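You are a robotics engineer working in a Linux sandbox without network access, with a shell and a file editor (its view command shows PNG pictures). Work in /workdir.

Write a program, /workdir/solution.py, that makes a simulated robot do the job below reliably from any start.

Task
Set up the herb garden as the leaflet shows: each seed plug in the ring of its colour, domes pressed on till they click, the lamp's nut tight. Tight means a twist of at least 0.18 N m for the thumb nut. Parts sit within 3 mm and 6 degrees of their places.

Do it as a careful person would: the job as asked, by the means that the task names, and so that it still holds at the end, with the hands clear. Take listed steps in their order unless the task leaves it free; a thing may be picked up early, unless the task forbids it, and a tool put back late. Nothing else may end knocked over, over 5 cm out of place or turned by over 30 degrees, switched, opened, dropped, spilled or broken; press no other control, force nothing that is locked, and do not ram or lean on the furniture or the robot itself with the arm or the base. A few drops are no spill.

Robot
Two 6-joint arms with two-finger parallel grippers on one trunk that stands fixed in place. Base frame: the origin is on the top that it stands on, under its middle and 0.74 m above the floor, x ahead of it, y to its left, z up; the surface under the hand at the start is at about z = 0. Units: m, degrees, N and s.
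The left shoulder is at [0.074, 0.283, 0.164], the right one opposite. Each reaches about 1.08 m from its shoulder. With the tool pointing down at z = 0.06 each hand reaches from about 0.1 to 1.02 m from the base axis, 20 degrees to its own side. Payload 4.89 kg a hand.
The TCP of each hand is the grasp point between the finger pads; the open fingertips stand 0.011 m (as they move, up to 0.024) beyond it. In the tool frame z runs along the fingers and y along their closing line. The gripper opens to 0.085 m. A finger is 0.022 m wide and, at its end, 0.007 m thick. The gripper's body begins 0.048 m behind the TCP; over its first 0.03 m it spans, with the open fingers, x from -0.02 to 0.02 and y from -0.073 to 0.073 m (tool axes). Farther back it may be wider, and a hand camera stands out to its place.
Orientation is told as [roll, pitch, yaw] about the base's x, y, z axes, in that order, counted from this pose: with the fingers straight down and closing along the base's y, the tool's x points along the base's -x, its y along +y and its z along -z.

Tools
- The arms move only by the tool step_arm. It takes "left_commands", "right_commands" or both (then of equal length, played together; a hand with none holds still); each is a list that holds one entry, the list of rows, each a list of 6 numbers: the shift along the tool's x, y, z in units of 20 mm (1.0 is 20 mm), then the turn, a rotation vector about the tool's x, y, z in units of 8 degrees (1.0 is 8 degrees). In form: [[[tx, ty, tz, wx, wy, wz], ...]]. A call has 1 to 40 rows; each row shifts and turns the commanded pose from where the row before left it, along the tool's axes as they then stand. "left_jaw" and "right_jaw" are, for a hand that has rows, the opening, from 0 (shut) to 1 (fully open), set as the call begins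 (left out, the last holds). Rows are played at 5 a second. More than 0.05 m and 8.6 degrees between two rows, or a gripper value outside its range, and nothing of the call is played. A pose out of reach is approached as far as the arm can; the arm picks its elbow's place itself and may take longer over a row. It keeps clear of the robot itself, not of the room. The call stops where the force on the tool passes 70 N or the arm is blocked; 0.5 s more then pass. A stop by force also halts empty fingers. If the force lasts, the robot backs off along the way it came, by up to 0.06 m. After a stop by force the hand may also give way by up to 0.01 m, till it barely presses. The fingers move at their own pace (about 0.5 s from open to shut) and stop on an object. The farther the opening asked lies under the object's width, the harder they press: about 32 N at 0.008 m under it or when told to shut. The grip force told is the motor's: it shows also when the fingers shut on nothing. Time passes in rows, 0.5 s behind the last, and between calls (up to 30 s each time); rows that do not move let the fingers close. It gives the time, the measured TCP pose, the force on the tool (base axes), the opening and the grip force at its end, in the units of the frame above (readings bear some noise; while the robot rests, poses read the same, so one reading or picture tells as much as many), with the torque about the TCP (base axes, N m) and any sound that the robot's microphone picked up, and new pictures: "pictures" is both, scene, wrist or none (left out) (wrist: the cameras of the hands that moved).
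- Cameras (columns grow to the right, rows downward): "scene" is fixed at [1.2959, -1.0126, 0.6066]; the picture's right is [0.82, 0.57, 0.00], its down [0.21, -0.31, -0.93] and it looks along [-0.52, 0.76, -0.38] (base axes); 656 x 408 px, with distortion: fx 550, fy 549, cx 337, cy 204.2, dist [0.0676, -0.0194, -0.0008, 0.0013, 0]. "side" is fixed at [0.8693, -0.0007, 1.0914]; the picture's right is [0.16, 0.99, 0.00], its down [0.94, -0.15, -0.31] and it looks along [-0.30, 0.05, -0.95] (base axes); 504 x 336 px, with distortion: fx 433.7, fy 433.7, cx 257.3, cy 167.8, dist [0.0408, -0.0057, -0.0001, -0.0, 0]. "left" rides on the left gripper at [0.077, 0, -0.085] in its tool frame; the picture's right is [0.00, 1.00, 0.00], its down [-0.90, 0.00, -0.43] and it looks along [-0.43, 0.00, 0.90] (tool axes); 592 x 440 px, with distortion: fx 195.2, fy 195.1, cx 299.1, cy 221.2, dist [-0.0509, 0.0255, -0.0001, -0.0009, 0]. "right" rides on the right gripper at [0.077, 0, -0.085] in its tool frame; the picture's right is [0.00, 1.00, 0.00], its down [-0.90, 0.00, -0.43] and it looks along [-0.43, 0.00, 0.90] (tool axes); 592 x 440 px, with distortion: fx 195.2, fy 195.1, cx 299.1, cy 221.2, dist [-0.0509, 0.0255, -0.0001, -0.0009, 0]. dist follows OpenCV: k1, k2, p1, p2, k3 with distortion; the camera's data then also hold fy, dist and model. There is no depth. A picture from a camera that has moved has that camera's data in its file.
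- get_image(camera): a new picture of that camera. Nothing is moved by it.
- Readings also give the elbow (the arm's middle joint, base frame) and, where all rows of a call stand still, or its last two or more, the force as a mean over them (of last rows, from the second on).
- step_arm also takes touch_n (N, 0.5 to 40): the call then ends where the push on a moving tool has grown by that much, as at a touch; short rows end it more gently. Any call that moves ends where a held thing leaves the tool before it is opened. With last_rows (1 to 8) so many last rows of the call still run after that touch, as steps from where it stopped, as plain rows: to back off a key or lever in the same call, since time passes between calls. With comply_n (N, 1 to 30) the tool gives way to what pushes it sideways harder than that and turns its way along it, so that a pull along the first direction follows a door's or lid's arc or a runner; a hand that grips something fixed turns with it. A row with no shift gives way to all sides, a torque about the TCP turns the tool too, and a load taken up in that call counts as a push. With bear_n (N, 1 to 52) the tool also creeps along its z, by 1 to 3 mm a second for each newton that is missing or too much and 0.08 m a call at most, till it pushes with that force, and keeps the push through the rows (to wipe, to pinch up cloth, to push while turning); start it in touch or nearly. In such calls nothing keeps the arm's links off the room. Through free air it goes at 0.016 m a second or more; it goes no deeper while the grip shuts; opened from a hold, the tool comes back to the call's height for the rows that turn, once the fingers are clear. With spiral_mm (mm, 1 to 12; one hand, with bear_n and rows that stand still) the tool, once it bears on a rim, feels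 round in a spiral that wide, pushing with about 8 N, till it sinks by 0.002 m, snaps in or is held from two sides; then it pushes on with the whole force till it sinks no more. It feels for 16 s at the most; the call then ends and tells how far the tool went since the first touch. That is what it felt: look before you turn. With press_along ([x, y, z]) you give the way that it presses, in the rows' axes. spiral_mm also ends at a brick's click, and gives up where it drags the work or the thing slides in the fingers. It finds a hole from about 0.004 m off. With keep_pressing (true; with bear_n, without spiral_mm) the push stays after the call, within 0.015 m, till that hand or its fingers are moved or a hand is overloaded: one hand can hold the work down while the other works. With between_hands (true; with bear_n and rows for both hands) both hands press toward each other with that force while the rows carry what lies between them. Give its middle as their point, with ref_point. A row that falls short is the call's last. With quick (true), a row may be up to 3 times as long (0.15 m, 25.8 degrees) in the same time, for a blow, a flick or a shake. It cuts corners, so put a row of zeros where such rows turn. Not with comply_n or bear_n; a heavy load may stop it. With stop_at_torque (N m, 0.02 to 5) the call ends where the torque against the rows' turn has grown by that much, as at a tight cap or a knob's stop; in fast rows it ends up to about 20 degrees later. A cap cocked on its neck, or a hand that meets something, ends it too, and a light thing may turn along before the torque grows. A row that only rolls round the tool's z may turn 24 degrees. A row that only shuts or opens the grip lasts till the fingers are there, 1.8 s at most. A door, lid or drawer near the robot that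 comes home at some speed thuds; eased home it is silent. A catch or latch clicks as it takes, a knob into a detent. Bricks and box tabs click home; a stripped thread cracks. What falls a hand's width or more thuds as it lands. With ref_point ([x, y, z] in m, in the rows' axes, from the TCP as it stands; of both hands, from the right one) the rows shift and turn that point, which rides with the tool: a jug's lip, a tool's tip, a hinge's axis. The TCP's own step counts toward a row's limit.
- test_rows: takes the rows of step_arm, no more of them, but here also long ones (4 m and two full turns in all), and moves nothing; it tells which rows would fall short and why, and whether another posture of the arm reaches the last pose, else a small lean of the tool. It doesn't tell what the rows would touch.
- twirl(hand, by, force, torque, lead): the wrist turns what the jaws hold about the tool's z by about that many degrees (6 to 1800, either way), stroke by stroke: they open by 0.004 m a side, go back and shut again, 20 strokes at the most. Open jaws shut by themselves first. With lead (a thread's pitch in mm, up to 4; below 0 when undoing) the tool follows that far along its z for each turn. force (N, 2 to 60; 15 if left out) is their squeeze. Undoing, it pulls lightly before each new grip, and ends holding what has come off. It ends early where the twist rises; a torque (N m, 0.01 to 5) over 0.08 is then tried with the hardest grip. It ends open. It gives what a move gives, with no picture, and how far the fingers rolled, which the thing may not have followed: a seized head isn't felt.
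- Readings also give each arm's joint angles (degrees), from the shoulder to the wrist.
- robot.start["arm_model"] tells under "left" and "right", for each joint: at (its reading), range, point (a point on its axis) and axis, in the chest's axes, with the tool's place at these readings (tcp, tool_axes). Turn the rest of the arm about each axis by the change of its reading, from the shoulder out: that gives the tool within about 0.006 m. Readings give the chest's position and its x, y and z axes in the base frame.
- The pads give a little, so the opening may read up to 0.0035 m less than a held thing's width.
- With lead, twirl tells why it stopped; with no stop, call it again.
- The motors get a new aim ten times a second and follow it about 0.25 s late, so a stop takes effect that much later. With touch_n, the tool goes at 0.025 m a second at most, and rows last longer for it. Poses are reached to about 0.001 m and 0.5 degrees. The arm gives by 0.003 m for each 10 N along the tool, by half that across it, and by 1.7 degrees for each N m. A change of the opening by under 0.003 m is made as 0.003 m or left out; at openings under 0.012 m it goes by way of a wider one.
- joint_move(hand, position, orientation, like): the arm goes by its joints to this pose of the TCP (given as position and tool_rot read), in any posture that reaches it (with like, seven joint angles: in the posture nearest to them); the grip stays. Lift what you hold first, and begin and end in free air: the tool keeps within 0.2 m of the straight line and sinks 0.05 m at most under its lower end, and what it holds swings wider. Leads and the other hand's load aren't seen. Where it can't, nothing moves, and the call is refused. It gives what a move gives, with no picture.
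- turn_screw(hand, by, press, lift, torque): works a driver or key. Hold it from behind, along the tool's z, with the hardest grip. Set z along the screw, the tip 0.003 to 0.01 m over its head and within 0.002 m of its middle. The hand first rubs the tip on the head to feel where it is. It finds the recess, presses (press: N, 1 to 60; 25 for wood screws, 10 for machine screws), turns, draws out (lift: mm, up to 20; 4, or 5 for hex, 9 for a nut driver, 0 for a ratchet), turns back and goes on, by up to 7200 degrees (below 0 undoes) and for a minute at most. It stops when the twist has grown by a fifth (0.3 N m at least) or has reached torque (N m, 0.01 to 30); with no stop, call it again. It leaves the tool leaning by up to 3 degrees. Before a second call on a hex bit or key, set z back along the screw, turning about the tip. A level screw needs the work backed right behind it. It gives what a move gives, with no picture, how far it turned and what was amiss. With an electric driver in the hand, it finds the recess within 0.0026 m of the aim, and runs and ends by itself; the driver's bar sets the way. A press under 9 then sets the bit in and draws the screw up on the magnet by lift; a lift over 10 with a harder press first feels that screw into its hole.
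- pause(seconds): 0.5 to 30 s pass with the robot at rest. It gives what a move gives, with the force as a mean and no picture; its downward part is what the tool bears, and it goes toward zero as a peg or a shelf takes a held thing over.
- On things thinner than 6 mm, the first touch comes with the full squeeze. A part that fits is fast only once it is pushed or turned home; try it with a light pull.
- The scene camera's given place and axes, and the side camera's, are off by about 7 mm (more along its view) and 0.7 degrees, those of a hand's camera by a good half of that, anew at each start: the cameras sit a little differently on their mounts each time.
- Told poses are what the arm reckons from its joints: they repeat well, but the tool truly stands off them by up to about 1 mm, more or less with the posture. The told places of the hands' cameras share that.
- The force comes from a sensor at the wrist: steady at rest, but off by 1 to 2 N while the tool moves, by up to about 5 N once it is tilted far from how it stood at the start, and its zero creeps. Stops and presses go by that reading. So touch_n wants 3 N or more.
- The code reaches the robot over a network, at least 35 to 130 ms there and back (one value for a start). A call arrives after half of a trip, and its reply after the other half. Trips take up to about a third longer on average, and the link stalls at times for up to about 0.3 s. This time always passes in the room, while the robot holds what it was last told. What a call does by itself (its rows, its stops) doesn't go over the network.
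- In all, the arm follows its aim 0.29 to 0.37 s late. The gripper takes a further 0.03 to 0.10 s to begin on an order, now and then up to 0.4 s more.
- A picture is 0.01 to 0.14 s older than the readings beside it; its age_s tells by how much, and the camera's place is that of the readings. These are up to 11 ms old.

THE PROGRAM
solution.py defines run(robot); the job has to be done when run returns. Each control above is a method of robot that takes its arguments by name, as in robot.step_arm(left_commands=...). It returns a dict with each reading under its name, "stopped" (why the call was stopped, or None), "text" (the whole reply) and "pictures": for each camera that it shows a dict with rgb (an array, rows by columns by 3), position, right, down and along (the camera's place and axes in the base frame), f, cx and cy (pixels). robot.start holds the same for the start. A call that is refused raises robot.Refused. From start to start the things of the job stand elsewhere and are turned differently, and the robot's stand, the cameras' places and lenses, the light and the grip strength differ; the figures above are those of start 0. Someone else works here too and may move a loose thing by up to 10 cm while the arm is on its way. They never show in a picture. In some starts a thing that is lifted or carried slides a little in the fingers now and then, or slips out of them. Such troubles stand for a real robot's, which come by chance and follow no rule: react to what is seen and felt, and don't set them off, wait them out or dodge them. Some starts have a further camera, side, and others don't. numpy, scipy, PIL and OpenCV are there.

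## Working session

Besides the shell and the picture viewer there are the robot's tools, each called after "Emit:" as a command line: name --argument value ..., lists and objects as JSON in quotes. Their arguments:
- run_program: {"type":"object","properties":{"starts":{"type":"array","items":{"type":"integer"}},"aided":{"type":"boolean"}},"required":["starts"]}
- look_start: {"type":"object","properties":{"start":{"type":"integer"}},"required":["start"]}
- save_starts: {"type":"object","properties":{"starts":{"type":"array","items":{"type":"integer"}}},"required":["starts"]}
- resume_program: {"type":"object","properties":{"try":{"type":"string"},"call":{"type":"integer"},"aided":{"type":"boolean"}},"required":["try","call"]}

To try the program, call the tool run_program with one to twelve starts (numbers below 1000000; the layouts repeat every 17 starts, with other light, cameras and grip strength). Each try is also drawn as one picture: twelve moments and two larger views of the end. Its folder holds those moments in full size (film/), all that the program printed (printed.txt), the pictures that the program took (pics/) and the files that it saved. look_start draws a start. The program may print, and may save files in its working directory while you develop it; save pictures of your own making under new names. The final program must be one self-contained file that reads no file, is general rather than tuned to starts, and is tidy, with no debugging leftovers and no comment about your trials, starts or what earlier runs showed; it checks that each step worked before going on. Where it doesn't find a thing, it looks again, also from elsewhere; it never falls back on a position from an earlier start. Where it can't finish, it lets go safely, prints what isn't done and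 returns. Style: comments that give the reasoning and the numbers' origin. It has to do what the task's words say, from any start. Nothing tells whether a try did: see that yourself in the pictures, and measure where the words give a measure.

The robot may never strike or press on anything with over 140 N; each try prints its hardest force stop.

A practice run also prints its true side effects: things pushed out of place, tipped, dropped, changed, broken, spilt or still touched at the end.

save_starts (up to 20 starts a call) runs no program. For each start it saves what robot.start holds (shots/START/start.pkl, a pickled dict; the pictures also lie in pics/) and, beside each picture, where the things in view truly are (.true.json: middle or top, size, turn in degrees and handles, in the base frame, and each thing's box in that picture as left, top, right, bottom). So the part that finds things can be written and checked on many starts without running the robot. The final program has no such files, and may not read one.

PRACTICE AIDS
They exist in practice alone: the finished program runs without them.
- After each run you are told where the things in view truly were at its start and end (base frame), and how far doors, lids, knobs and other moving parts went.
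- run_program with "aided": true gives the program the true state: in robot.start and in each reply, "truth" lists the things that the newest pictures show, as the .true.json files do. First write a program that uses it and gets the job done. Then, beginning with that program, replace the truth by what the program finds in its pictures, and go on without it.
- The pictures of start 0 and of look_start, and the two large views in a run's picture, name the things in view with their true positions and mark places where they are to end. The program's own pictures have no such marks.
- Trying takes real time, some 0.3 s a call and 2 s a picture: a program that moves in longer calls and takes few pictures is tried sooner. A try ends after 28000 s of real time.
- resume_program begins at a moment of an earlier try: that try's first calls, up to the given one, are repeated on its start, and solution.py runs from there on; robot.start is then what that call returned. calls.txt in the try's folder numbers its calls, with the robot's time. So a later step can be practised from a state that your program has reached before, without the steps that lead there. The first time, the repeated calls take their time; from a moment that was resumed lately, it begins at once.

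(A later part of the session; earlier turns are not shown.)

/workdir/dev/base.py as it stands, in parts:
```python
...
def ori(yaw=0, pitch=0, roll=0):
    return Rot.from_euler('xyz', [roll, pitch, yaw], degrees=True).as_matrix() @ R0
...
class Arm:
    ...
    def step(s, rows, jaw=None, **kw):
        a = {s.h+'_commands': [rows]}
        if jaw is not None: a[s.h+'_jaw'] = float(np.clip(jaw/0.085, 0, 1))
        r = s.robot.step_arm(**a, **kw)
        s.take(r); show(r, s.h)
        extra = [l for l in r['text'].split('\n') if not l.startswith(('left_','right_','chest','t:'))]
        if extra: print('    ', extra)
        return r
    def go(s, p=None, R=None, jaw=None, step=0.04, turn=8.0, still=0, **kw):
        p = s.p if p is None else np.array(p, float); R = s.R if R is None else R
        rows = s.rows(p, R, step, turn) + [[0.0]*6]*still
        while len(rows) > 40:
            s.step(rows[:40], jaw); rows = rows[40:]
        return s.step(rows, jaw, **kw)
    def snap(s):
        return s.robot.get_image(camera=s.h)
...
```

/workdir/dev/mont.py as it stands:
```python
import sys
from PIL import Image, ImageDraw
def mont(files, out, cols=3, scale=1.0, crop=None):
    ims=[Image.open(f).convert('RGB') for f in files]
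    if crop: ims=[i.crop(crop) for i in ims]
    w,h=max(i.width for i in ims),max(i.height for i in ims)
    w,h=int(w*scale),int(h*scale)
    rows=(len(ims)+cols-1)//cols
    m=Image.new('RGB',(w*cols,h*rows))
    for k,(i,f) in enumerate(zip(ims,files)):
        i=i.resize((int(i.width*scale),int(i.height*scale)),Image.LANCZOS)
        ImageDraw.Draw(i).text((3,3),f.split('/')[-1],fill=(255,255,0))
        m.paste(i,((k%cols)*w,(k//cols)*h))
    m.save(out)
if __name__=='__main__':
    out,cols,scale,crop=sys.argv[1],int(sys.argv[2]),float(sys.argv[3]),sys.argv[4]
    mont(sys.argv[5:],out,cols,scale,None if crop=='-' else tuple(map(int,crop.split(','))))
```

View /workdir/tmp/a.png

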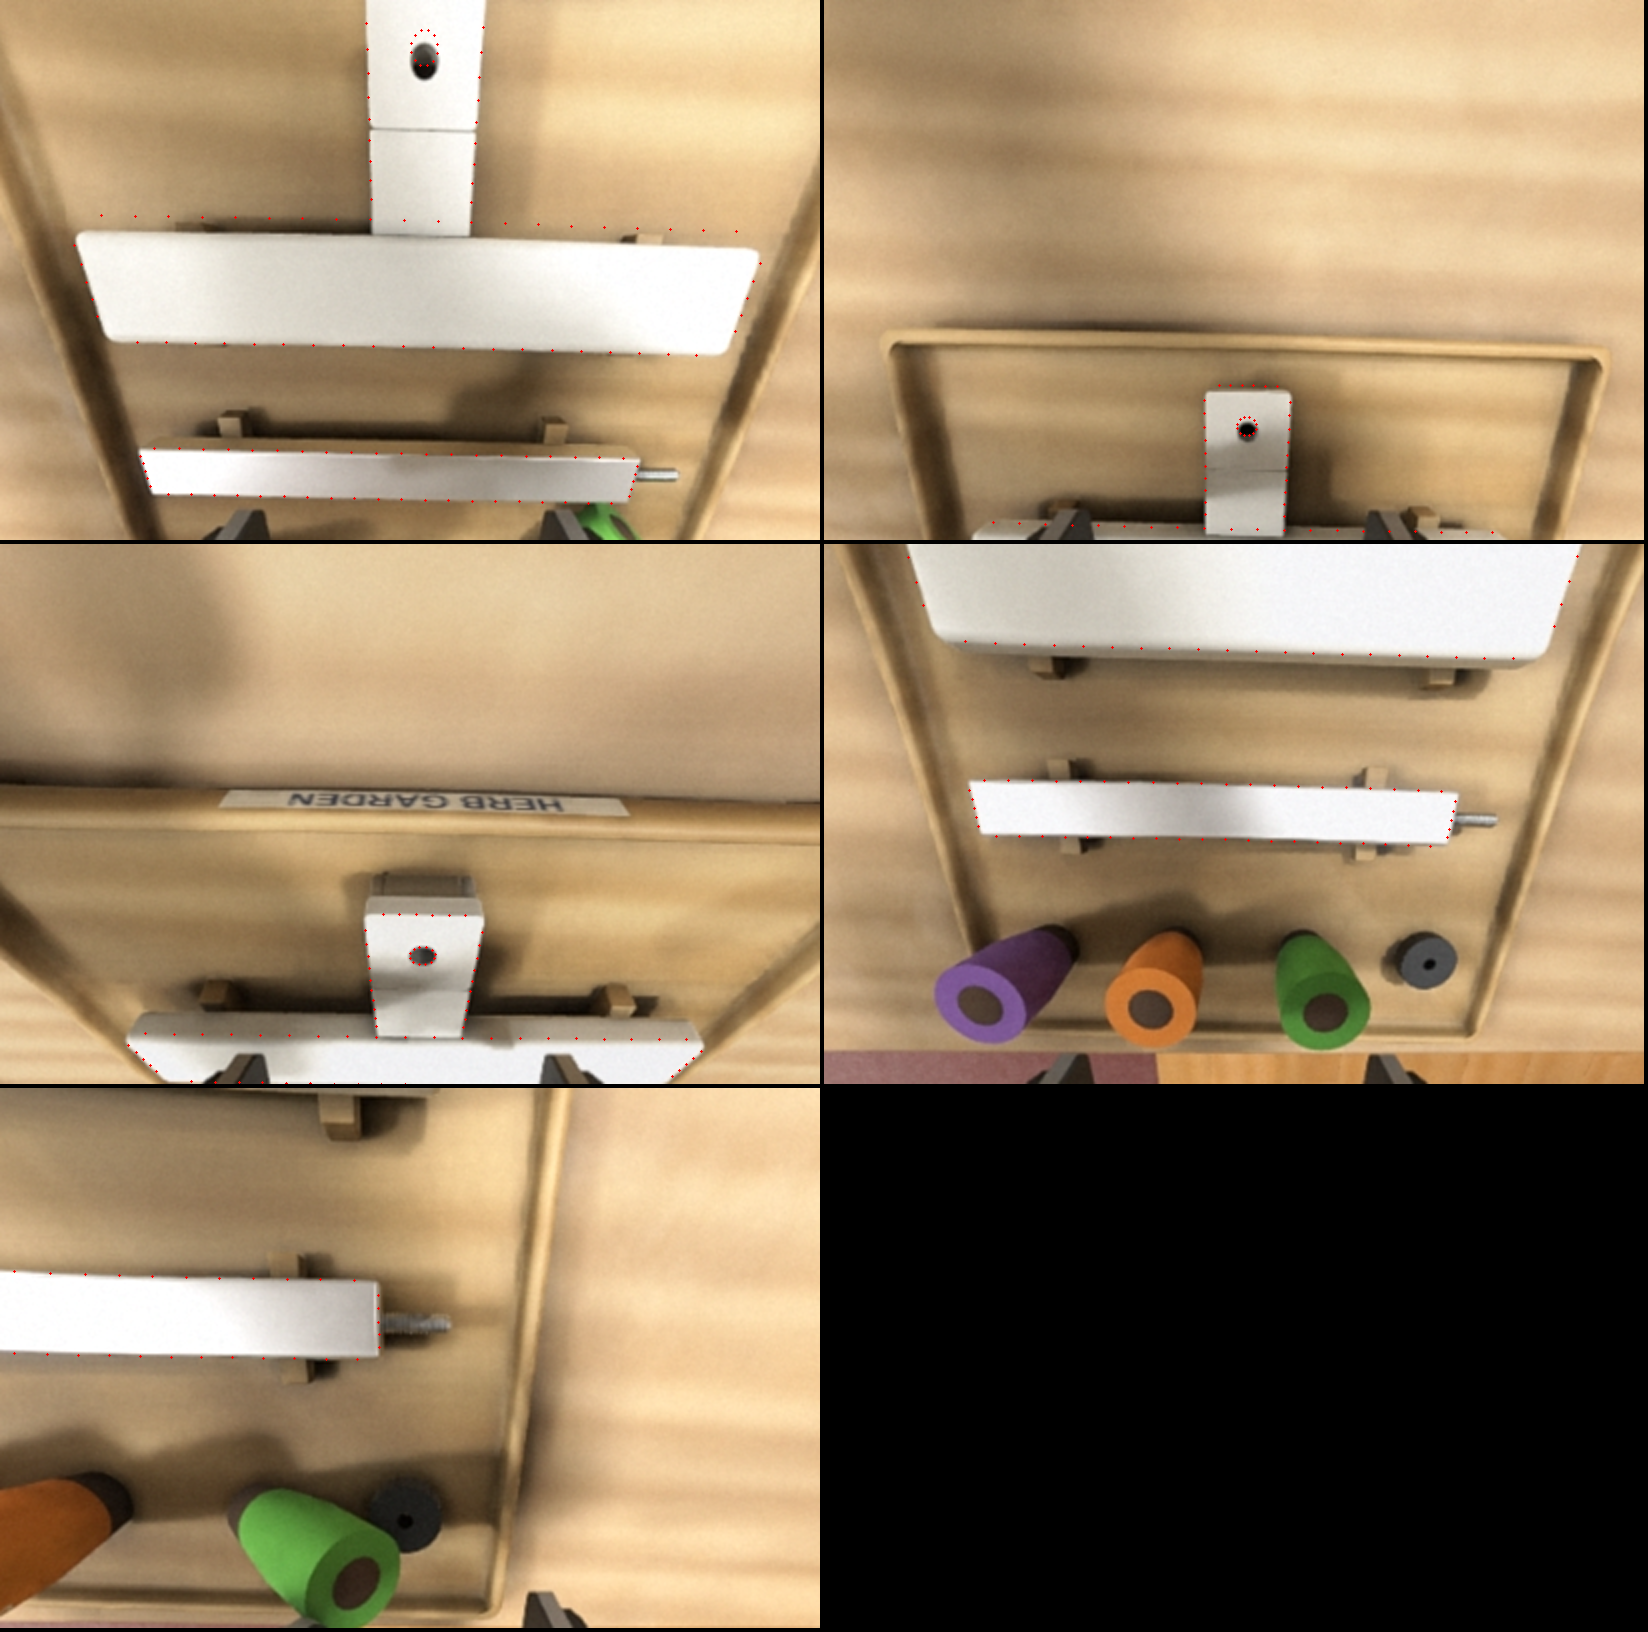

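```bash
cd /workdir/dev; sed -i 's/l1=-6.5/l1=-12.5/; s/aw=14/aw=15/; s/hy=35/hy=31/; s/p1=96.5/p1=91.5/' m3.py; python3 m3.py
cat > e2.py <<'EOF'
def rz(a):
    return Rot.from_euler('z', a, degrees=True).as_matrix()
TANK = np.array([0.5157, -0.0858, 0]); TA = 6.75
def tk(x, y, z): return TANK + rz(TA) @ np.array([x, y, z])
def tr(r, *names):
    for t in r.get('truth', []):
        if any(n in t['name'] for n in names): print('      truth', t['name'], t['centre'], t['yaw'], t['tilt'], t['foot_top_z'])
def run(robot):
    L, A = Arm(robot, 'left'), Arm(robot, 'right')
    # finger length at several widths: touch the tray-free table
    A.go([0.62, -0.55, 0.06], ori(0))
    for w in (0.085, 0.055, 0.03):
        A.go([0.62, -0.55, 0.035], ori(0), jaw=w, still=3)
        A.go([0.62, -0.55, 0.0], ori(0), step=0.002, touch_n=4)
        A.go(A.p + [0, 0, 0.01])
    A.go([0.62, -0.55, 0.15], ori(0), jaw=0.075)
    # deck
    c = np.array([0.4331, -0.3152, 0])
    A.go(c + [0, 0, 0.15], ori(0), still=2)
    A.go(c + [0, 0, 0.05], ori(0), still=2)
    A.go(c + [0, 0, 0.036], ori(0), step=0.003, touch_n=5)
    A.go(jaw=0.0, still=4); tr(A.snap(), 'deck')
    A.go(A.p + [0, 0, 0.1], step=0.015, still=2); tr(A.snap(), 'deck')
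    robot.pause(seconds=1)
    A.go(tk(0, 0.006, 0.14), ori(TA - 90), still=2, turn=5, step=0.025); tr(A.snap(), 'deck', 'tank')
    A.go(tk(0, 0.006, 0.112), ori(TA - 90), still=2, step=0.01)
    A.go(tk(0, 0.006, 0.09), ori(TA - 90), step=0.002, touch_n=6); tr(A.snap(), 'deck', 'tank')
    A.go(jaw=0.075, still=3)
    A.go(A.p + [0, 0, 0.06], still=2); tr(A.snap(), 'deck', 'tank')
    # baskets
    for k in (-1, 0, 1):
        c = np.array([0.5362, -0.315 + 0.0897*k, 0])
        A.go(c + [0, 0, 0.17], ori(90), jaw=0.07)
        A.go(c + [0, 0, 0.066], ori(90), step=0.02, still=2)
        A.go(jaw=0.0, still=4)
        A.go(A.p + [0, 0, 0.11], step=0.02)
        A.go(tk(0.08*k, 0.006, 0.175), ori(TA), still=2); tr(A.snap(), 'basket')
        A.go(tk(0.08*k, 0.006, 0.125), ori(TA), step=0.01)
        A.go(tk(0.08*k, 0.006, 0.095), ori(TA), step=0.002, touch_n=5)
        A.go(jaw=0.07, still=3)
        A.go(A.p + [0, 0, 0.06], still=2); tr(A.snap(), 'basket')
    A.go([0.55, -0.4, 0.22], ori(0))
    for k, c in ((-1, [0.636, 0.336, 0]), (0, [0.634, 0.201, 0]), (1, [0.635, 0.268, 0])):
        c = np.array(c)
        L.go(c + [0, 0, 0.2], ori(-90), jaw=0.055)
        L.go(c + [0, 0, 0.087], ori(-90), step=0.02, still=2)
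        L.go(jaw=0.030, still=4)
        L.go(L.p + [0, 0, 0.12], step=0.02)
        L.go(tk(0.08*k, 0.006, 0.205), ori(TA), still=2); tr(L.snap(), 'plug')
        L.go(tk(0.08*k, 0.006, 0.15), ori(TA), step=0.01)
        L.go(tk(0.08*k, 0.006, 0.11), ori(TA), step=0.002, touch_n=5)
        L.go(jaw=0.055, still=3)
        L.go(L.p + [0, 0, 0.07], still=2); tr(L.snap(), 'plug', 'basket')
    L.go([0.55, 0.3, 0.22], ori(0))
    for k in (-1, 0, 1):
        c = np.array([0.6126, -0.315 + 0.0897*k, 0])
        A.go(c + [0, 0, 0.17], ori(90), jaw=0.07)
        A.go(c + [0, 0, 0.035], ori(90), step=0.02, still=2)
        A.go(jaw=0.0, still=4)
        A.go(A.p + [0, 0, 0.14], step=0.02)
        A.go(tk(0.08*k, 0.006, 0.175), ori(TA), still=2); tr(A.snap(), 'dome')
        A.go(tk(0.08*k, 0.006, 0.145), ori(TA), step=0.01)
        A.go(tk(0.08*k, 0.006, 0.11), ori(TA), step=0.002, touch_n=4)
        for f in (8, 14, 20, 28):
            r = A.go(still=3, bear_n=f)
            if 'click' in r['text']: break
        A.go(jaw=0.07, still=3)
        A.go(A.p + [0, 0, 0.07], still=2); tr(A.snap(), 'dome')
    A.go([0.55, -0.4, 0.22], ori(0))
EOF
cat base.py e2.py | sed 's/if not l.startswith((/if "joints allow" not in l and not l.startswith((/' > ../solution.py
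```

```text
med res 0.486 372
m0=4.03(0.03) m1=2.32(0.03) m2=-3.49(0.05)
med res 0.2 364
m0=4.32(0.09) m1=2.19(0.05) m2=-3.64(0.08) m3=0.04(0.02) m4=0.04(0.03) m5=-0.28(0.02) la=88.89(0.04) pa=88.87(0.04) l1=-12.11(0.05) aw=15.16(0.04) p1=91.92(0.13)
med res 0.18 406
m0=4.37(0.09) m1=2.12(0.06) m2=-3.50(0.08) m3=0.05(0.02) m4=-0.01(0.04) m5=-0.24(0.02) la=88.82(0.04) pa=88.82(0.04) l1=-12.09(0.05) aw=15.59(0.04) p1=91.80(0.10) hy=31.14(0.07) hr=3.67(0.04) a1=46.36(0.11) px=565.90(0.06) az=30.13(0.10)
```

Emit:
run_program --starts '[0]' --aided true

```text
start 0: the program ran to its end; ended at 275 s after 141 calls; force stops 0; side effects: none; picture: runs/003_start0/film.png
truly, at the start (base frame, m): herb tank middle [0.515, -0.074, 0.038], turned 7.0 degrees; planting deck middle [0.44, -0.315, 0.016], turned 90.0 degrees; net basket middle [0.537, -0.405, 0.035], turned 90.0 degrees; basil seed plug middle [0.636, 0.336, 0.04], turned 89.0 degrees; net basket middle [0.537, -0.315, 0.035], turned 90.0 degrees; chive seed plug middle [0.634, 0.201, 0.04], turned 89.0 degrees; net basket middle [0.537, -0.225, 0.035], turned 90.0 degrees; catnip seed plug middle [0.635, 0.268, 0.04], turned 89.0 degrees; lamp post middle [0.566, 0.303, 0.022], turned 179.0 degrees; grow lamp middle [0.465, 0.305, 0.019], turned 89.0 degrees; clear dome middle [0.613, -0.405, 0.023], turned 90.0 degrees; clear dome middle [0.613, -0.315, 0.023], turned 90.0 degrees; clear dome middle [0.613, -0.225, 0.023], turned 90.0 degrees; thumb nut middle [0.638, 0.401, 0.013], turned 89.0 degrees; herb garden tray middle [0.515, -0.315, 0.008], turned 90.0 degrees; herb garden tray middle [0.544, 0.303, 0.009], turned 89.0 degrees
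truly, at the end (base frame, m): herb tank middle [0.515, -0.074, 0.038], turned 7.0 degrees; planting deck middle [0.517, -0.086, 0.079], turned 7.0 degrees; net basket middle [0.492, -0.368, 0.027], turned 84.0 degrees; basil seed plug middle [0.435, -0.09, 0.04], turned -175.0 degrees; net basket middle [0.515, -0.079, 0.074], turned 9.0 degrees; chive seed plug middle [0.515, -0.079, 0.083], turned -177.0 degrees; net basket middle [0.595, -0.07, 0.074], turned 7.0 degrees; catnip seed plug middle [0.595, -0.07, 0.083], turned -175.0 degrees; lamp post middle [0.566, 0.303, 0.022], turned 179.0 degrees; grow lamp middle [0.465, 0.305, 0.019], turned 89.0 degrees; clear dome middle [0.437, -0.089, 0.107], turned 19.0 degrees; clear dome middle [0.515, -0.079, 0.116], turned 7.0 degrees; clear dome middle [0.595, -0.07, 0.116], turned 6.0 degrees; thumb nut middle [0.638, 0.401, 0.013], turned 89.0 degrees; herb garden tray middle [0.544, 0.303, 0.009], turned 89.0 degrees; herb garden tray middle [0.515, -0.315, 0.008], turned 90.0 degrees
, 0.01] w 0.0704 g 0.0 stop None
  t=250.0 right p [0.6131, -0.2257, 0.0348] rot [0.0, 0.2, 90.2] F [0.3, 0.3, 0.6] M [-0.04, 0.05, 0.01] w 0.0704 g 0.0 stop None
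  t=251.9 right p [0.6131, -0.2258, 0.0351] rot [0.0, 0.2, 90.2] F [0.0, -0.1, 0.1] M [-0.01, 0.01, 0.01] w 0.0484 g 31.9 stop None
  t=254.3 right p [0.6121, -0.226, 0.1746] rot [0.0, 0.2, 90.2] F [0.0, 0.2, -0.5] M [-0.01, 0.03, -0.02] w 0.0484 g 31.9 stop None
  t=257.6 right p [0.5953, -0.0712, 0.1752] rot [0.1, -0.3, 6.6] F [0.1, 0.3, 0.0] M [-0.04, 0.0, 0.0] w 0.0484 g 31.7 stop None
      truth clear dome [0.437, -0.089, 0.107] 19.0 0 [0.089, 0.125]
      truth clear dome [0.515, -0.079, 0.116] 7.0 0 [0.098, 0.134]
      truth clear dome [0.595, -0.071, 0.163] 6.0 0 [0.145, 0.181]
  t=259.3 right p [0.5947, -0.0699, 0.1451] rot [-0.1, 0.1, 6.7] F [-0.4, 0.3, 0.1] M [-0.03, -0.05, 0.01] w 0.0484 g 31.7 stop None
  t=261.9 right p [0.5942, -0.0702, 0.1298] rot [-0.1, 0.2, 6.7] F [-0.2, 0.2, 1.0] M [-0.01, -0.03, 0.03] w 0.0484 g 31.5 stop stopped in row 10 (right hand): the force on the tool changed by as much as was asked; the commanded pose now lies on the row's line, as far along as the tool got
     ["stopped in row 10 (right hand): the force on the tool changed by as much as was asked; the commanded pose now lies on the row's line, as far along as the tool got"]
  t=263.4 right p [0.5945, -0.07, 0.1297] rot [-0.1, 0.1, 6.7] F [-0.7, -0.1, 7.1] M [-0.03, 0.04, 0.04] w 0.0484 g 31.3 stop None
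  t=265.0 right p [0.595, -0.0703, 0.1293] rot [-0.1, 0.1, 6.7] F [-2.1, -1.2, 13.3] M [-0.06, 0.13, 0.04] w 0.0484 g 31.6 stop None
  t=266.5 right p [0.5953, -0.0703, 0.1292] rot [-0.1, 0.0, 6.7] F [-4.3, -1.8, 20.1] M [-0.08, 0.17, 0.04] w 0.0484 g 31.7 stop None
  t=268.1 right p [0.595, -0.0706, 0.1283] rot [-0.1, -0.1, 6.7] F [-6.7, -3.2, 27.1] M [-0.05, 0.15, 0.02] w 0.0484 g 31.6 stop None
     ['heard: snap']
  t=270.6 right p [0.595, -0.0706, 0.1284] rot [-0.1, -0.1, 6.7] F [0.3, 0.3, 0.5] M [-0.04, 0.05, 0.02] w 0.0704 g 0.0 stop None
  t=272.2 right p [0.5948, -0.0705, 0.1861] rot [-0.1, -0.1, 6.7] F [-0.5, 0.1, -0.3] M [0.0, -0.06, 0.0] w 0.0704 g 0.0 stop None
      truth clear dome [0.437, -0.089, 0.107] 19.0 0 [0.089, 0.125]
      truth clear dome [0.515, -0.079, 0.116] 7.0 0 [0.098, 0.134]
      truth clear dome [0.595, -0.07, 0.116] 6.0 0 [0.098, 0.134]
  t=274.8 right p [0.5497, -0.3999, 0.2204] rot [0.3, -0.1, 0.2] F [0.0, 0.5, -0.5] M [-0.07, 0.01, 0.02] w 0.0704 g 0.0 stop None
```

```bash
cd /workdir; ls runs
```

```text
002_start0
003_start0
```

```bash
cd /workdir; cat runs/003_start0/printed.txt | cut -c1-190 | sed 's/the force on the tool changed.*/TOUCH/' | grep -v '^     \["stopped' | head -112
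```

```text
  t=3.0 right p [0.6202, -0.5512, 0.0594] rot [0.1, 0.0, 0.0] F [0.3, 0.5, 0.3] M [-0.1, 0.06, 0.01] w 0.0851 g 0.1 stop None
  t=4.5 right p [0.62, -0.5486, 0.0352] rot [0.0, 0.0, 0.0] F [0.3, 0.4, 0.3] M [-0.05, 0.08, 0.02] w 0.0851 g 0.1 stop None
     ['the right upper arm leant on something, up to 5 N']
  t=8.1 right p [0.6205, -0.5505, 0.011] rot [0.0, 0.0, 0.0] F [0.3, -0.5, 1.4] M [0.06, 0.06, 0.02] w 0.0851 g 0.4 stop stopped in row 15 (right hand): TOUCH
  t=9.0 right p [0.6199, -0.5502, 0.0208] rot [0.0, 0.0, 0.0] F [0.0, 0.0, -0.3] M [0.0, 0.02, -0.01] w 0.0851 g 0.1 stop None
  t=10.6 right p [0.6199, -0.5501, 0.0355] rot [0.0, 0.0, 0.0] F [0.4, 0.4, -0.1] M [-0.05, 0.08, 0.0] w 0.0553 g 0.1 stop None
  t=13.2 right p [0.6202, -0.55, 0.0202] rot [0.0, 0.0, 0.0] F [-0.2, 0.1, 0.8] M [0.0, -0.01, 0.03] w 0.0553 g 0.0 stop stopped in row 10 (right hand): TOUCH
  t=14.1 right p [0.6201, -0.5501, 0.0297] rot [0.0, 0.0, 0.0] F [0.9, 0.3, 0.0] M [-0.04, 0.16, -0.01] w 0.0553 g 0.1 stop None
  t=15.6 right p [0.6201, -0.5501, 0.0351] rot [0.0, 0.0, 0.0] F [0.3, 0.0, -0.5] M [0.0, 0.06, -0.01] w 0.0301 g 0.1 stop None
  t=17.9 right p [0.6205, -0.5504, 0.0237] rot [0.0, 0.0, 0.0] F [0.0, -0.1, 0.6] M [0.03, 0.03, 0.02] w 0.0301 g 0.1 stop stopped in row 9 (right hand): TOUCH
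  t=18.9 right p [0.62, -0.55, 0.0339] rot [0.0, 0.0, 0.0] F [0.3, 0.3, -0.4] M [-0.04, 0.08, -0.01] w 0.0301 g 0.1 stop None
  t=20.2 right p [0.62, -0.5501, 0.1496] rot [0.0, 0.0, 0.0] F [0.1, 0.2, -0.3] M [-0.05, 0.03, 0.0] w 0.0756 g 0.0 stop None
  t=23.0 right p [0.4326, -0.3145, 0.149] rot [0.0, 0.0, 0.0] F [0.2, -0.1, 0.2] M [0.01, 0.05, 0.04] w 0.0756 g 0.1 stop None
  t=24.7 right p [0.4336, -0.315, 0.0508] rot [0.0, 0.0, 0.0] F [0.6, 0.3, 0.4] M [-0.02, 0.1, 0.03] w 0.0756 g 0.1 stop None
  t=26.4 right p [0.433, -0.3157, 0.0353] rot [0.0, 0.0, 0.0] F [0.1, -0.2, 0.7] M [0.04, 0.02, 0.02] w 0.0756 g 0.1 stop None
  t=28.4 right p [0.4329, -0.3156, 0.0362] rot [0.0, 0.0, 0.0] F [-0.4, -1.3, 4.4] M [0.59, 0.11, 0.11] w 0.054 g 30.9 stop None
      truth planting deck [0.44, -0.316, 0.015] 90.0 0 [0.005, 0.026]
  t=31.0 right p [0.4329, -0.3152, 0.1352] rot [0.0, 0.0, 0.0] F [-0.3, -0.2, -1.4] M [0.05, -0.01, -0.01] w 0.054 g 31.7 stop None
      truth planting deck [0.44, -0.315, 0.114] 90.0 0 [0.104, 0.125]
  t=37.3 right p [0.5153, -0.0797, 0.14] rot [0.2, 0.1, -83.2] F [-0.1, -0.3, -1.5] M [0.06, 0.01, -0.01] w 0.054 g 32.3 stop None
      truth herb tank [0.515, -0.074, 0.038] 7.0 0 [0.0, 0.075]
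      truth planting deck [0.516, -0.087, 0.119] 7.0 0 [0.108, 0.13]
  t=39.1 right p [0.5151, -0.08, 0.112] rot [-0.2, -0.2, -83.2] F [0.3, 0.2, -0.8] M [-0.03, 0.07, 0.03] w 0.054 g 31.2 stop None
  t=41.8 right p [0.5152, -0.0797, 0.0992] rot [0.0, -0.1, -83.3] F [1.0, 0.0, 1.5] M [0.02, 0.17, -0.03] w 0.054 g 31.7 stop stopped in row 10 (right hand): TOUCH
      truth herb tank [0.515, -0.074, 0.038] 7.0 0 [0.0, 0.075]
      truth planting deck [0.516, -0.086, 0.078] 7.0 0 [0.068, 0.089]
  t=43.6 right p [0.5152, -0.0796, 0.0992] rot [0.0, -0.1, -83.3] F [0.5, 0.1, 0.0] M [-0.02, 0.09, 0.02] w 0.0752 g 0.0 stop None
  t=45.2 right p [0.5149, -0.0804, 0.1597] rot [0.0, -0.1, -83.3] F [0.1, 0.4, -0.1] M [-0.07, 0.03, 0.0] w 0.0752 g 0.2 stop None
      truth herb tank [0.515, -0.074, 0.038] 7.0 0 [0.0, 0.075]
      truth planting deck [0.516, -0.086, 0.079] 7.0 0 [0.068, 0.089]
  t=50.5 right p [0.536, -0.4046, 0.1693] rot [0.1, -0.2, 90.1] F [0.0, 0.8, 0.1] M [-0.11, 0.03, 0.0] w 0.0704 g 0.0 stop None
  t=52.9 right p [0.5366, -0.4052, 0.0682] rot [0.3, 0.2, 90.1] F [1.2, -0.9, 6.3] M [0.05, 0.31, 0.06] w 0.0707 g 1.0 stop None
  t=55.0 right p [0.5361, -0.4048, 0.0662] rot [-0.4, 0.1, 89.6] F [-0.4, -0.1, 0.3] M [0.03, -0.04, 0.03] w 0.0 g 26.1 stop None
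  t=57.0 right p [0.5367, -0.4049, 0.1761] rot [-0.4, 0.1, 89.6] F [0.3, 0.5, -0.5] M [-0.05, 0.07, 0.0] w 0.0 g 26.0 stop None
  t=60.3 right p [0.4343, -0.0894, 0.1754] rot [0.1, 0.3, 7.3] F [-0.2, -0.2, -0.1] M [0.02, 0.0, 0.01] w 0.0 g 26.0 stop None
      truth net basket [0.492, -0.368, 0.027] 84.0 78 [-0.01, 0.064]
      truth net basket [0.537, -0.315, 0.035] 90.0 0 [0.005, 0.064]
      truth net basket [0.537, -0.225, 0.035] 90.0 0 [0.005, 0.064]
  t=62.4 right p [0.4348, -0.0894, 0.1253] rot [0.1, 0.3, 6.8] F [-0.2, 0.1, 0.1] M [-0.02, -0.01, 0.04] w 0.0 g 25.7 stop None
  t=66.3 right p [0.4363, -0.0891, 0.0946] rot [0.0, -0.1, 6.4] F [-0.4, 0.2, -0.4] M [-0.03, -0.04, 0.02] w 0.0 g 26.0 stop None
  t=72.6 right p [0.4366, -0.0888, 0.0976] rot [-0.3, -0.1, 6.4] F [-1.5, -0.8, 7.8] M [-0.02, 0.17, 0.01] w 0.0727 g 3.6 stop None
  t=73.7 right p [0.4365, -0.0893, 0.1542] rot [-0.2, -0.4, 6.4] F [-0.1, -0.2, 0.0] M [0.02, 0.01, 0.01] w 0.07 g 0.0 stop stopped in row 3 (right hand): the held thing left the tool; the c
     ['stopped in row 3 (right hand): the held thing left the tool; the commanded pose is now the measured one']
      truth net basket [0.492, -0.368, 0.027] 84.0 78 [-0.01, 0.064]
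      truth net basket [0.537, -0.315, 0.035] 90.0 0 [0.005, 0.064]
      truth net basket [0.537, -0.225, 0.035] 90.0 0 [0.005, 0.064]
  t=76.7 right p [0.5358, -0.3149, 0.1698] rot [0.2, -0.1, 90.2] F [-0.2, 0.4, 0.1] M [-0.07, -0.01, 0.01] w 0.07 g 0.1 stop None
  t=79.1 right p [0.5368, -0.3146, 0.0663] rot [-0.3, 0.1, 89.6] F [0.4, -0.1, 0.4] M [0.02, 0.07, 0.03] w 0.07 g 0.1 stop None
  t=81.0 right p [0.5369, -0.3146, 0.0666] rot [-0.4, 0.2, 89.6] F [-0.5, 0.3, 3.0] M [-0.04, -0.01, 0.03] w 0.052 g 31.7 stop None
  t=83.0 right p [0.537, -0.3149, 0.1761] rot [-0.3, 0.1, 89.6] F [0.0, -0.1, -0.5] M [0.01, 0.01, 0.0] w 0.052 g 31.6 stop None
  t=86.3 right p [0.5138, -0.0803, 0.1748] rot [-0.2, 0.2, 6.9] F [0.2, -0.7, -0.2] M [0.09, 0.05, 0.0] w 0.052 g 31.7 stop None
      truth net basket [0.492, -0.368, 0.027] 84.0 78 [-0.01, 0.064]
      truth net basket [0.513, -0.08, 0.142] 7.0 0 [0.113, 0.172]
      truth net basket [0.537, -0.225, 0.035] 90.0 0 [0.005, 0.064]
  t=88.2 right p [0.5153, -0.0796, 0.1243] rot [0.0, -0.2, 6.9] F [0.5, 0.1, -0.1] M [-0.01, 0.1, 0.0] w 0.052 g 31.9 stop None
  t=90.9 right p [0.5157, -0.0794, 0.1097] rot [-0.2, -0.2, 6.9] F [0.0, 0.4, 0.3] M [-0.06, 0.0, 0.03] w 0.052 g 31.9 stop stopped in row 11 (right hand): TOUCH
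  t=92.6 right p [0.5158, -0.0794, 0.1097] rot [0.3, 0.0, 6.9] F [0.1, 0.2, 0.1] M [-0.05, 0.03, 0.03] w 0.0707 g 0.0 stop None
  t=94.2 right p [0.5154, -0.0794, 0.17] rot [0.2, 0.0, 6.9] F [0.3, 0.1, 0.0] M [-0.02, 0.06, 0.01] w 0.0707 g 0.0 stop None
      truth net basket [0.492, -0.368, 0.027] 84.0 78 [-0.01, 0.064]
      truth net basket [0.516, -0.08, 0.074] 8.0 0 [0.044, 0.103]
      truth net basket [0.537, -0.225, 0.035] 90.0 0 [0.005, 0.064]
  t=97.3 right p [0.5361, -0.2253, 0.1695] rot [0.1, -0.1, 89.8] F [0.3, -0.1, 0.2] M [0.0, 0.08, 0.03] w 0.0707 g 0.1 stop None
  t=99.6 right p [0.5361, -0.225, 0.0655] rot [0.1, 0.0, 89.8] F [-0.2, 0.0, 0.4] M [0.0, 0.0, 0.01] w 0.0704 g 0.1 stop None
  t=101.8 right p [0.5362, -0.225, 0.0658] rot [0.1, 0.0, 89.8] F [-0.1, -0.2, 0.2] M [0.02, -0.01, 0.02] w 0.052 g 31.4 stop None
  t=103.7 right p [0.5356, -0.2251, 0.1762] rot [0.1, 0.0, 89.8] F [0.5, 0.0, -0.3] M [0.02, 0.1, -0.01] w 0.052 g 31.6 stop None
  t=107.1 right p [0.5943, -0.0704, 0.1747] rot [-0.1, -0.1, 7.0] F [0.0, -0.3, 0.1] M [0.05, 0.0, 0.01] w 0.052 g 31.5 stop None
      truth net basket [0.492, -0.368, 0.027] 84.0 78 [-0.01, 0.064]
      truth net basket [0.516, -0.08, 0.074] 8.0 0 [0.044, 0.103]
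      truth net basket [0.594, -0.07, 0.143] 7.0 0 [0.114, 0.173]
  t=108.9 right p [0.5942, -0.0695, 0.1253] rot [-0.2, -0.1, 6.5] F [0.4, -0.7, 0.0] M [0.11, 0.05, 0.0] w 0.052 g 32.2 stop None
  t=111.8 right p [0.5947, -0.071, 0.11] rot [0.2, 0.0, 7.0] F [0.5, 0.5, 0.6] M [-0.04, 0.04, 0.01] w 0.052 g 32.2 stop stopped in row 11 (right hand): TOUCH
  t=113.5 right p [0.5947, -0.071, 0.1099] rot [0.2, 0.0, 7.0] F [0.2, 0.0, 0.1] M [0.01, 0.05, 0.0] w 0.0704 g 0.1 stop None
  t=115.1 right p [0.5944, -0.071, 0.1701] rot [0.2, 0.1, 7.0] F [-0.4, -0.3, -0.3] M [0.05, -0.03, 0.01] w 0.0707 g 0.3 stop None
      truth net basket [0.492, -0.368, 0.027] 84.0 78 [-0.01, 0.064]
      truth net basket [0.516, -0.08, 0.074] 7.0 0 [0.044, 0.103]
      truth net basket [0.595, -0.071, 0.074] 6.0 0 [0.044, 0.103]
  t=117.7 right p [0.5497, -0.3999, 0.22] rot [0.3, -0.1, -0.1] F [0.3, 0.3, 0.1] M [-0.04, 0.05, 0.01] w 0.0704 g 0.1 stop None
  t=120.8 left p [0.6361, 0.3359, 0.2002] rot [-0.2, 0.0, -90.0] F [0.8, -0.2, 0.2] M [0.02, 0.12, 0.03] w 0.0553 g 0.1 stop None
  t=123.2 left p [0.6363, 0.3359, 0.0865] rot [0.3, -0.1, -89.9] F [0.4, 0.1, 0.0] M [-0.02, 0.05, 0.01] w 0.0553 g 0.0 stop None
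  t=125.1 left p [0.6363, 0.3359, 0.0868] rot [0.3, -0.1, -89.9] F [0.5, 0.0, 0.6] M [0.01, 0.06, 0.02] w 0.0353 g 18.5 stop None
  t=127.1 left p [0.6364, 0.3355, 0.2068] rot [0.3, -0.1, -89.9] F [0.3, 0.2, -0.6] M [-0.02, 0.05, -0.01] w 0.0353 g 18.4 stop None
  t=130.8 left p [0.4343, -0.0883, 0.2043] rot [0.0, 0.2, 6.6] F [1.0, 0.1, -0.5] M [0.0, 0.14, 0.01] w 0.0353 g 18.5 stop None
      truth basil seed plug [0.434, -0.089, 0.158] -175.0 1 [0.122, 0.193]
      truth chive seed plug [0.634, 0.201, 0.04] 89.0 0 [0.005, 0.075]
      truth catnip seed plug [0.635, 0.268, 0.04] 89.0 0 [0.005, 0.075]
  t=132.9 left p [0.435, -0.0891, 0.1507] rot [0.0, 0.1, 6.5] F [-0.1, 0.3, -0.3] M [-0.05, -0.02, 0.01] w 0.0353 g 18.1 stop None
  t=137.8 left p [0.4354, -0.0892, 0.112] rot [0.1, -0.1, 6.9] F [0.4, 1.1, 2.4] M [-0.14, 0.13, 0.0] w 0.0353 g 18.4 stop None
  t=139.6 left p [0.4359, -0.0893, 0.1109] rot [0.1, -0.1, 6.9] F [0.7, 0.4, -0.5] M [-0.05, 0.08, 0.02] w 0.0553 g 0.1 stop None
  t=141.1 left p [0.4351, -0.0891, 0.1811] rot [0.1, -0.1, 6.9] F [0.8, -0.6, 0.1] M [0.07, 0.1, 0.0] w 0.0553 g 0.2 stop None
      truth net basket [0.492, -0.368, 0.027] 84.0 78 [-0.01, 0.064]
      truth basil seed plug [0.435, -0.09, 0.04] -175.0 0 [0.005, 0.075]
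      truth net basket [0.516, -0.08, 0.074] 8.0 0 [0.044, 0.103]
      truth chive seed plug [0.634, 0.201, 0.04] 89.0 0 [0.005, 0.075]
      truth net basket [0.595, -0.071, 0.074] 7.0 0 [0.044, 0.103]
      truth catnip seed plug [0.635, 0.268, 0.04] 89.0 0 [0.005, 0.075]
  t=144.5 left p [0.6348, 0.2012, 0.1991] rot [0.1, -0.1, -90.1] F [0.3, -0.2, -0.5] M [0.02, 0.02, 0.02] w 0.0553 g 0.1 stop None
  t=146.9 left p [0.6337, 0.2009, 0.0876] rot [-0.2, 0.4, -90.0] F [1.0, 0.1, 0.1] M [-0.02, 0.13, 0.03] w 0.0547 g 0.0 stop None
  t=148.8 left p [0.6338, 0.2008, 0.0879] rot [-0.1, 0.4, -90.0] F [0.0, -0.1, 2.9] M [0.01, 0.07, 0.03] w 0.0353 g 18.9 stop None
  t=150.8 left p [0.6335, 0.2012, 0.2075] rot [-0.1, 0.4, -90.0] F [0.6, 0.3, -0.7] M [-0.06, 0.07, -0.01] w 0.0353 g 18.2 stop None
  t=154.5 left p [0.5162, -0.0801, 0.2055] rot [-0.2, 0.4, 6.9] F [1.1, 0.6, -0.4] M [-0.09, 0.15, 0.0] w 0.0353 g 18.2 stop None
      truth basil seed plug [0.435, -0.09, 0.04] -175.0 0 [0.005, 0.075]
      truth chive seed plug [0.516, -0.081, 0.158] -174.0 1 [0.123, 0.193]
      truth catnip seed plug [0.635, 0.268, 0.04] 89.0 0 [0.005, 0.075]
  t=156.5 left p [0.515, -0.0797, 0.1502] rot [0.0, -0.1, 6.9] F [0.5, 0.1, 0.0] M [-0.02, 0.07, 0.04] w 0.0353 g 18.2 stop None
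  t=159.8 left p [0.5153, -0.08, 0.1307] rot [0.0, -0.1, 6.9] F [0.4, -0.3, 0.9] M [0.05, -0.01, 0.03] w 0.0353 g 18.5 stop stopped in row 13 (left hand): TOUCH
  t=161.5 left p [0.5152, -0.0801, 0.1307] rot [0.0, -0.1, 6.4] F [0.4, -0.1, 0.2] M [0.01, 0.05, 0.04] w 0.0547 g 0.1 stop None
  t=163.0 left p [0.5149, -0.0799, 0.2009] rot [0.0, -0.1, 6.4] F [0.8, 0.7, -0.2] M [-0.11, 0.1, 0.02] w 0.0553 g 0.1 stop None
      truth net basket [0.492, -0.368, 0.027] 84.0 78 [-0.01, 0.064]
      truth basil seed plug [0.435, -0.09, 0.04] -175.0 0 [0.005, 0.075]
      truth net basket [0.515, -0.08, 0.074] 8.0 0 [0.044, 0.103]
      truth chive seed plug [0.515, -0.081, 0.083] -174.0 0 [0.048, 0.118]
      truth net basket [0.595, -0.071, 0.074] 7.0 0 [0.044, 0.103]
```

View /workdir/runs/003_start0/film.png

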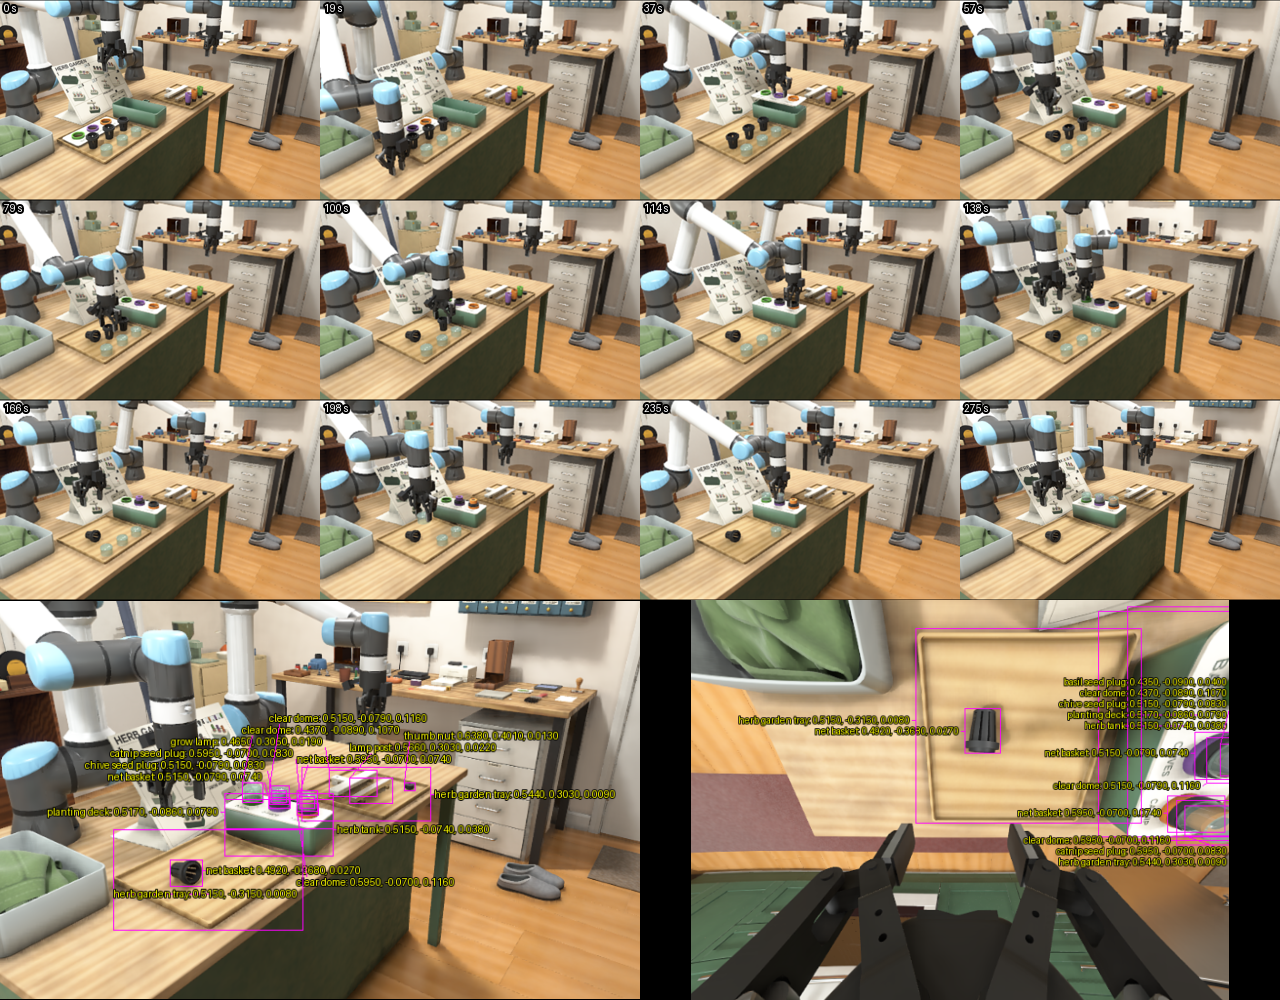

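```bash
cd /workdir; ls runs/003_start0/film runs/003_start0/pics | tr '\n' ' '; sed -n 1,30p runs/003_start0/calls.txt | cut -c1-150; P=runs/003_start0; python3 dev/mont.py tmp/a.png 3 0.8 - $P/film/*0[0-3]* $(ls $P/pics/0[0-4]*_right.png | sed -n 2,6p)
```

```text
runs/003_start0/film: 00_0s.png 01_19s.png 02_37s.png 03_57s.png 04_79s.png 05_100s.png 06_114s.png 07_138s.png 08_166s.png 09_198s.png 10_235s.png 11_275s.png  runs/003_start0/pics: 000_left.json 000_left.png 000_right.json 000_right.png 000_scene.json 000_scene.png 000_side.json 000_side.png 020_right.json 020_right.png 023_right.json 023_right.png 027_right.json 027_right.png 030_right.json 030_right.png 034_right.json 034_right.png 042_right.json 042_right.png 049_right.json 049_right.png 057_right.json 057_right.png 063_right.json 063_right.png 071_right.json 071_right.png 077_right.json 077_right.png 086_left.json 086_left.png 092_left.json 092_left.png 099_left.json 099_left.png 105_left.json 105_left.png 113_left.json 113_left.png 118_left.json 118_left.png 127_right.json 127_right.png 137_right.json 137_right.png 144_right.json 144_right.png 154_right.json 154_right.png 161_right.json 161_right.png 171_right.json 171_right.png 1 3.0 s step_arm
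2 4.5 s step_arm
3 8.1 s step_arm
4 9.0 s step_arm
5 10.6 s step_arm
6 13.2 s step_arm
7 14.1 s step_arm
8 15.6 s step_arm
9 17.9 s step_arm
10 18.9 s step_arm
11 20.2 s step_arm
12 23.0 s step_arm
13 24.7 s step_arm
14 26.4 s step_arm
15 28.4 s step_arm
16 28.5 s get_image
17 31.0 s step_arm
18 31.1 s get_image
19 32.7 s pause
20 37.3 s step_arm
21 37.3 s get_image
22 39.1 s step_arm
23 41.8 s step_arm
24 41.9 s get_image
25 43.6 s step_arm
26 45.2 s step_arm
27 45.2 s get_image
28 50.5 s step_arm
29 52.9 s step_arm
30 55.0 s step_arm
```

View /workdir/tmp/a.png

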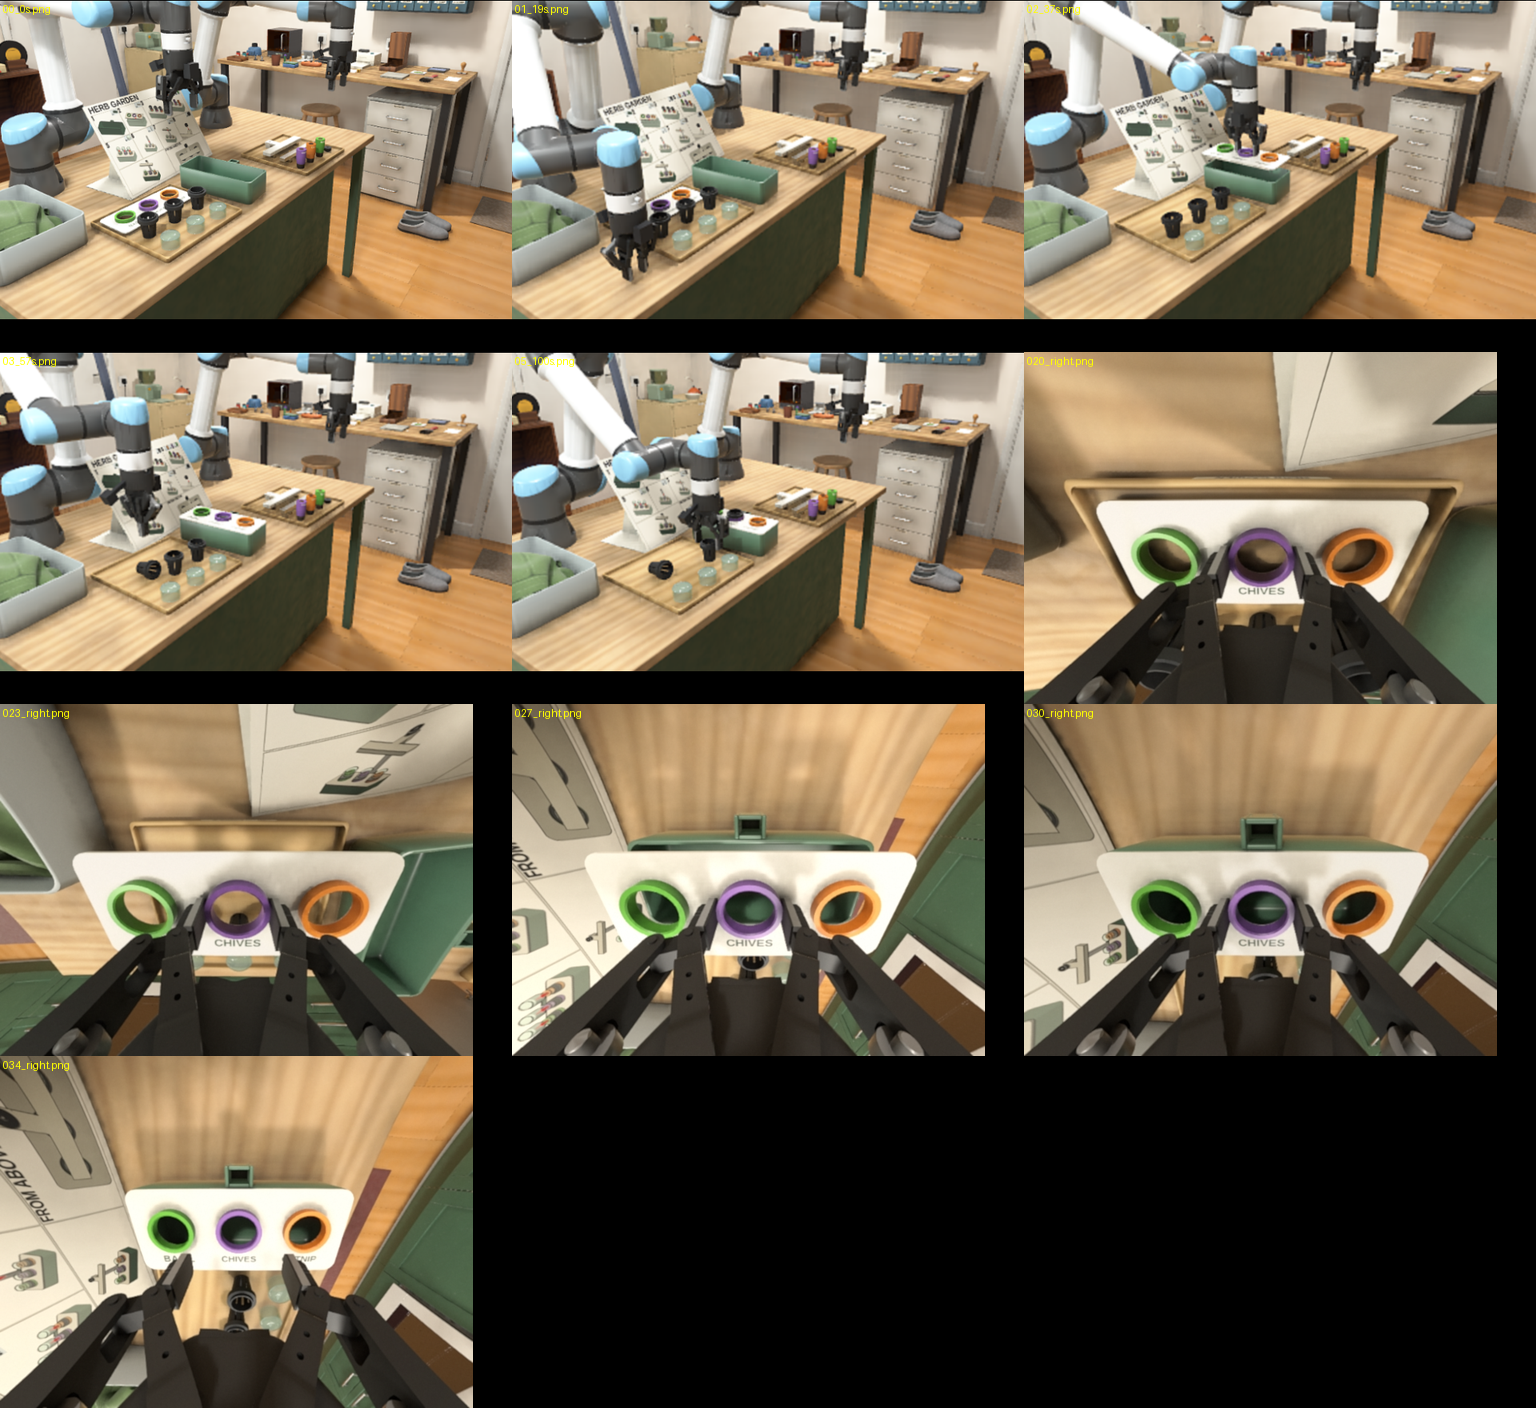

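```bash
cd /workdir/dev; sed -i 's/if not l.startswith((/if "joints allow" not in l and not l.startswith(("stopped in", /; s/'"'"'stop'"'"', r\['"'"'stopped'"'"'\])/(r["stopped"] or "")[:90])/' base.py; sed -n '/^def rz/,/^def run/p' e2.py | head -n -1 > e_common.py; cat > e3.py <<'EOF'
def run(robot):
    print(robot.start.keys(), list(robot.start['pictures']))
    r = robot.get_image(camera='right'); tr(r, 'basket', 'dome')
    r = robot.get_image(camera='scene')
    A = Arm(robot, 'right')
    print(robot.test_rows(right_commands=[[[0,0,0,0,0,40.0]]])['text'])
    print(robot.test_rows(right_commands=[[[0,0,0,0,0,4.0]]]))
EOF
cat base.py e_common.py e3.py > ../solution.py
```

```text
(no output)
```

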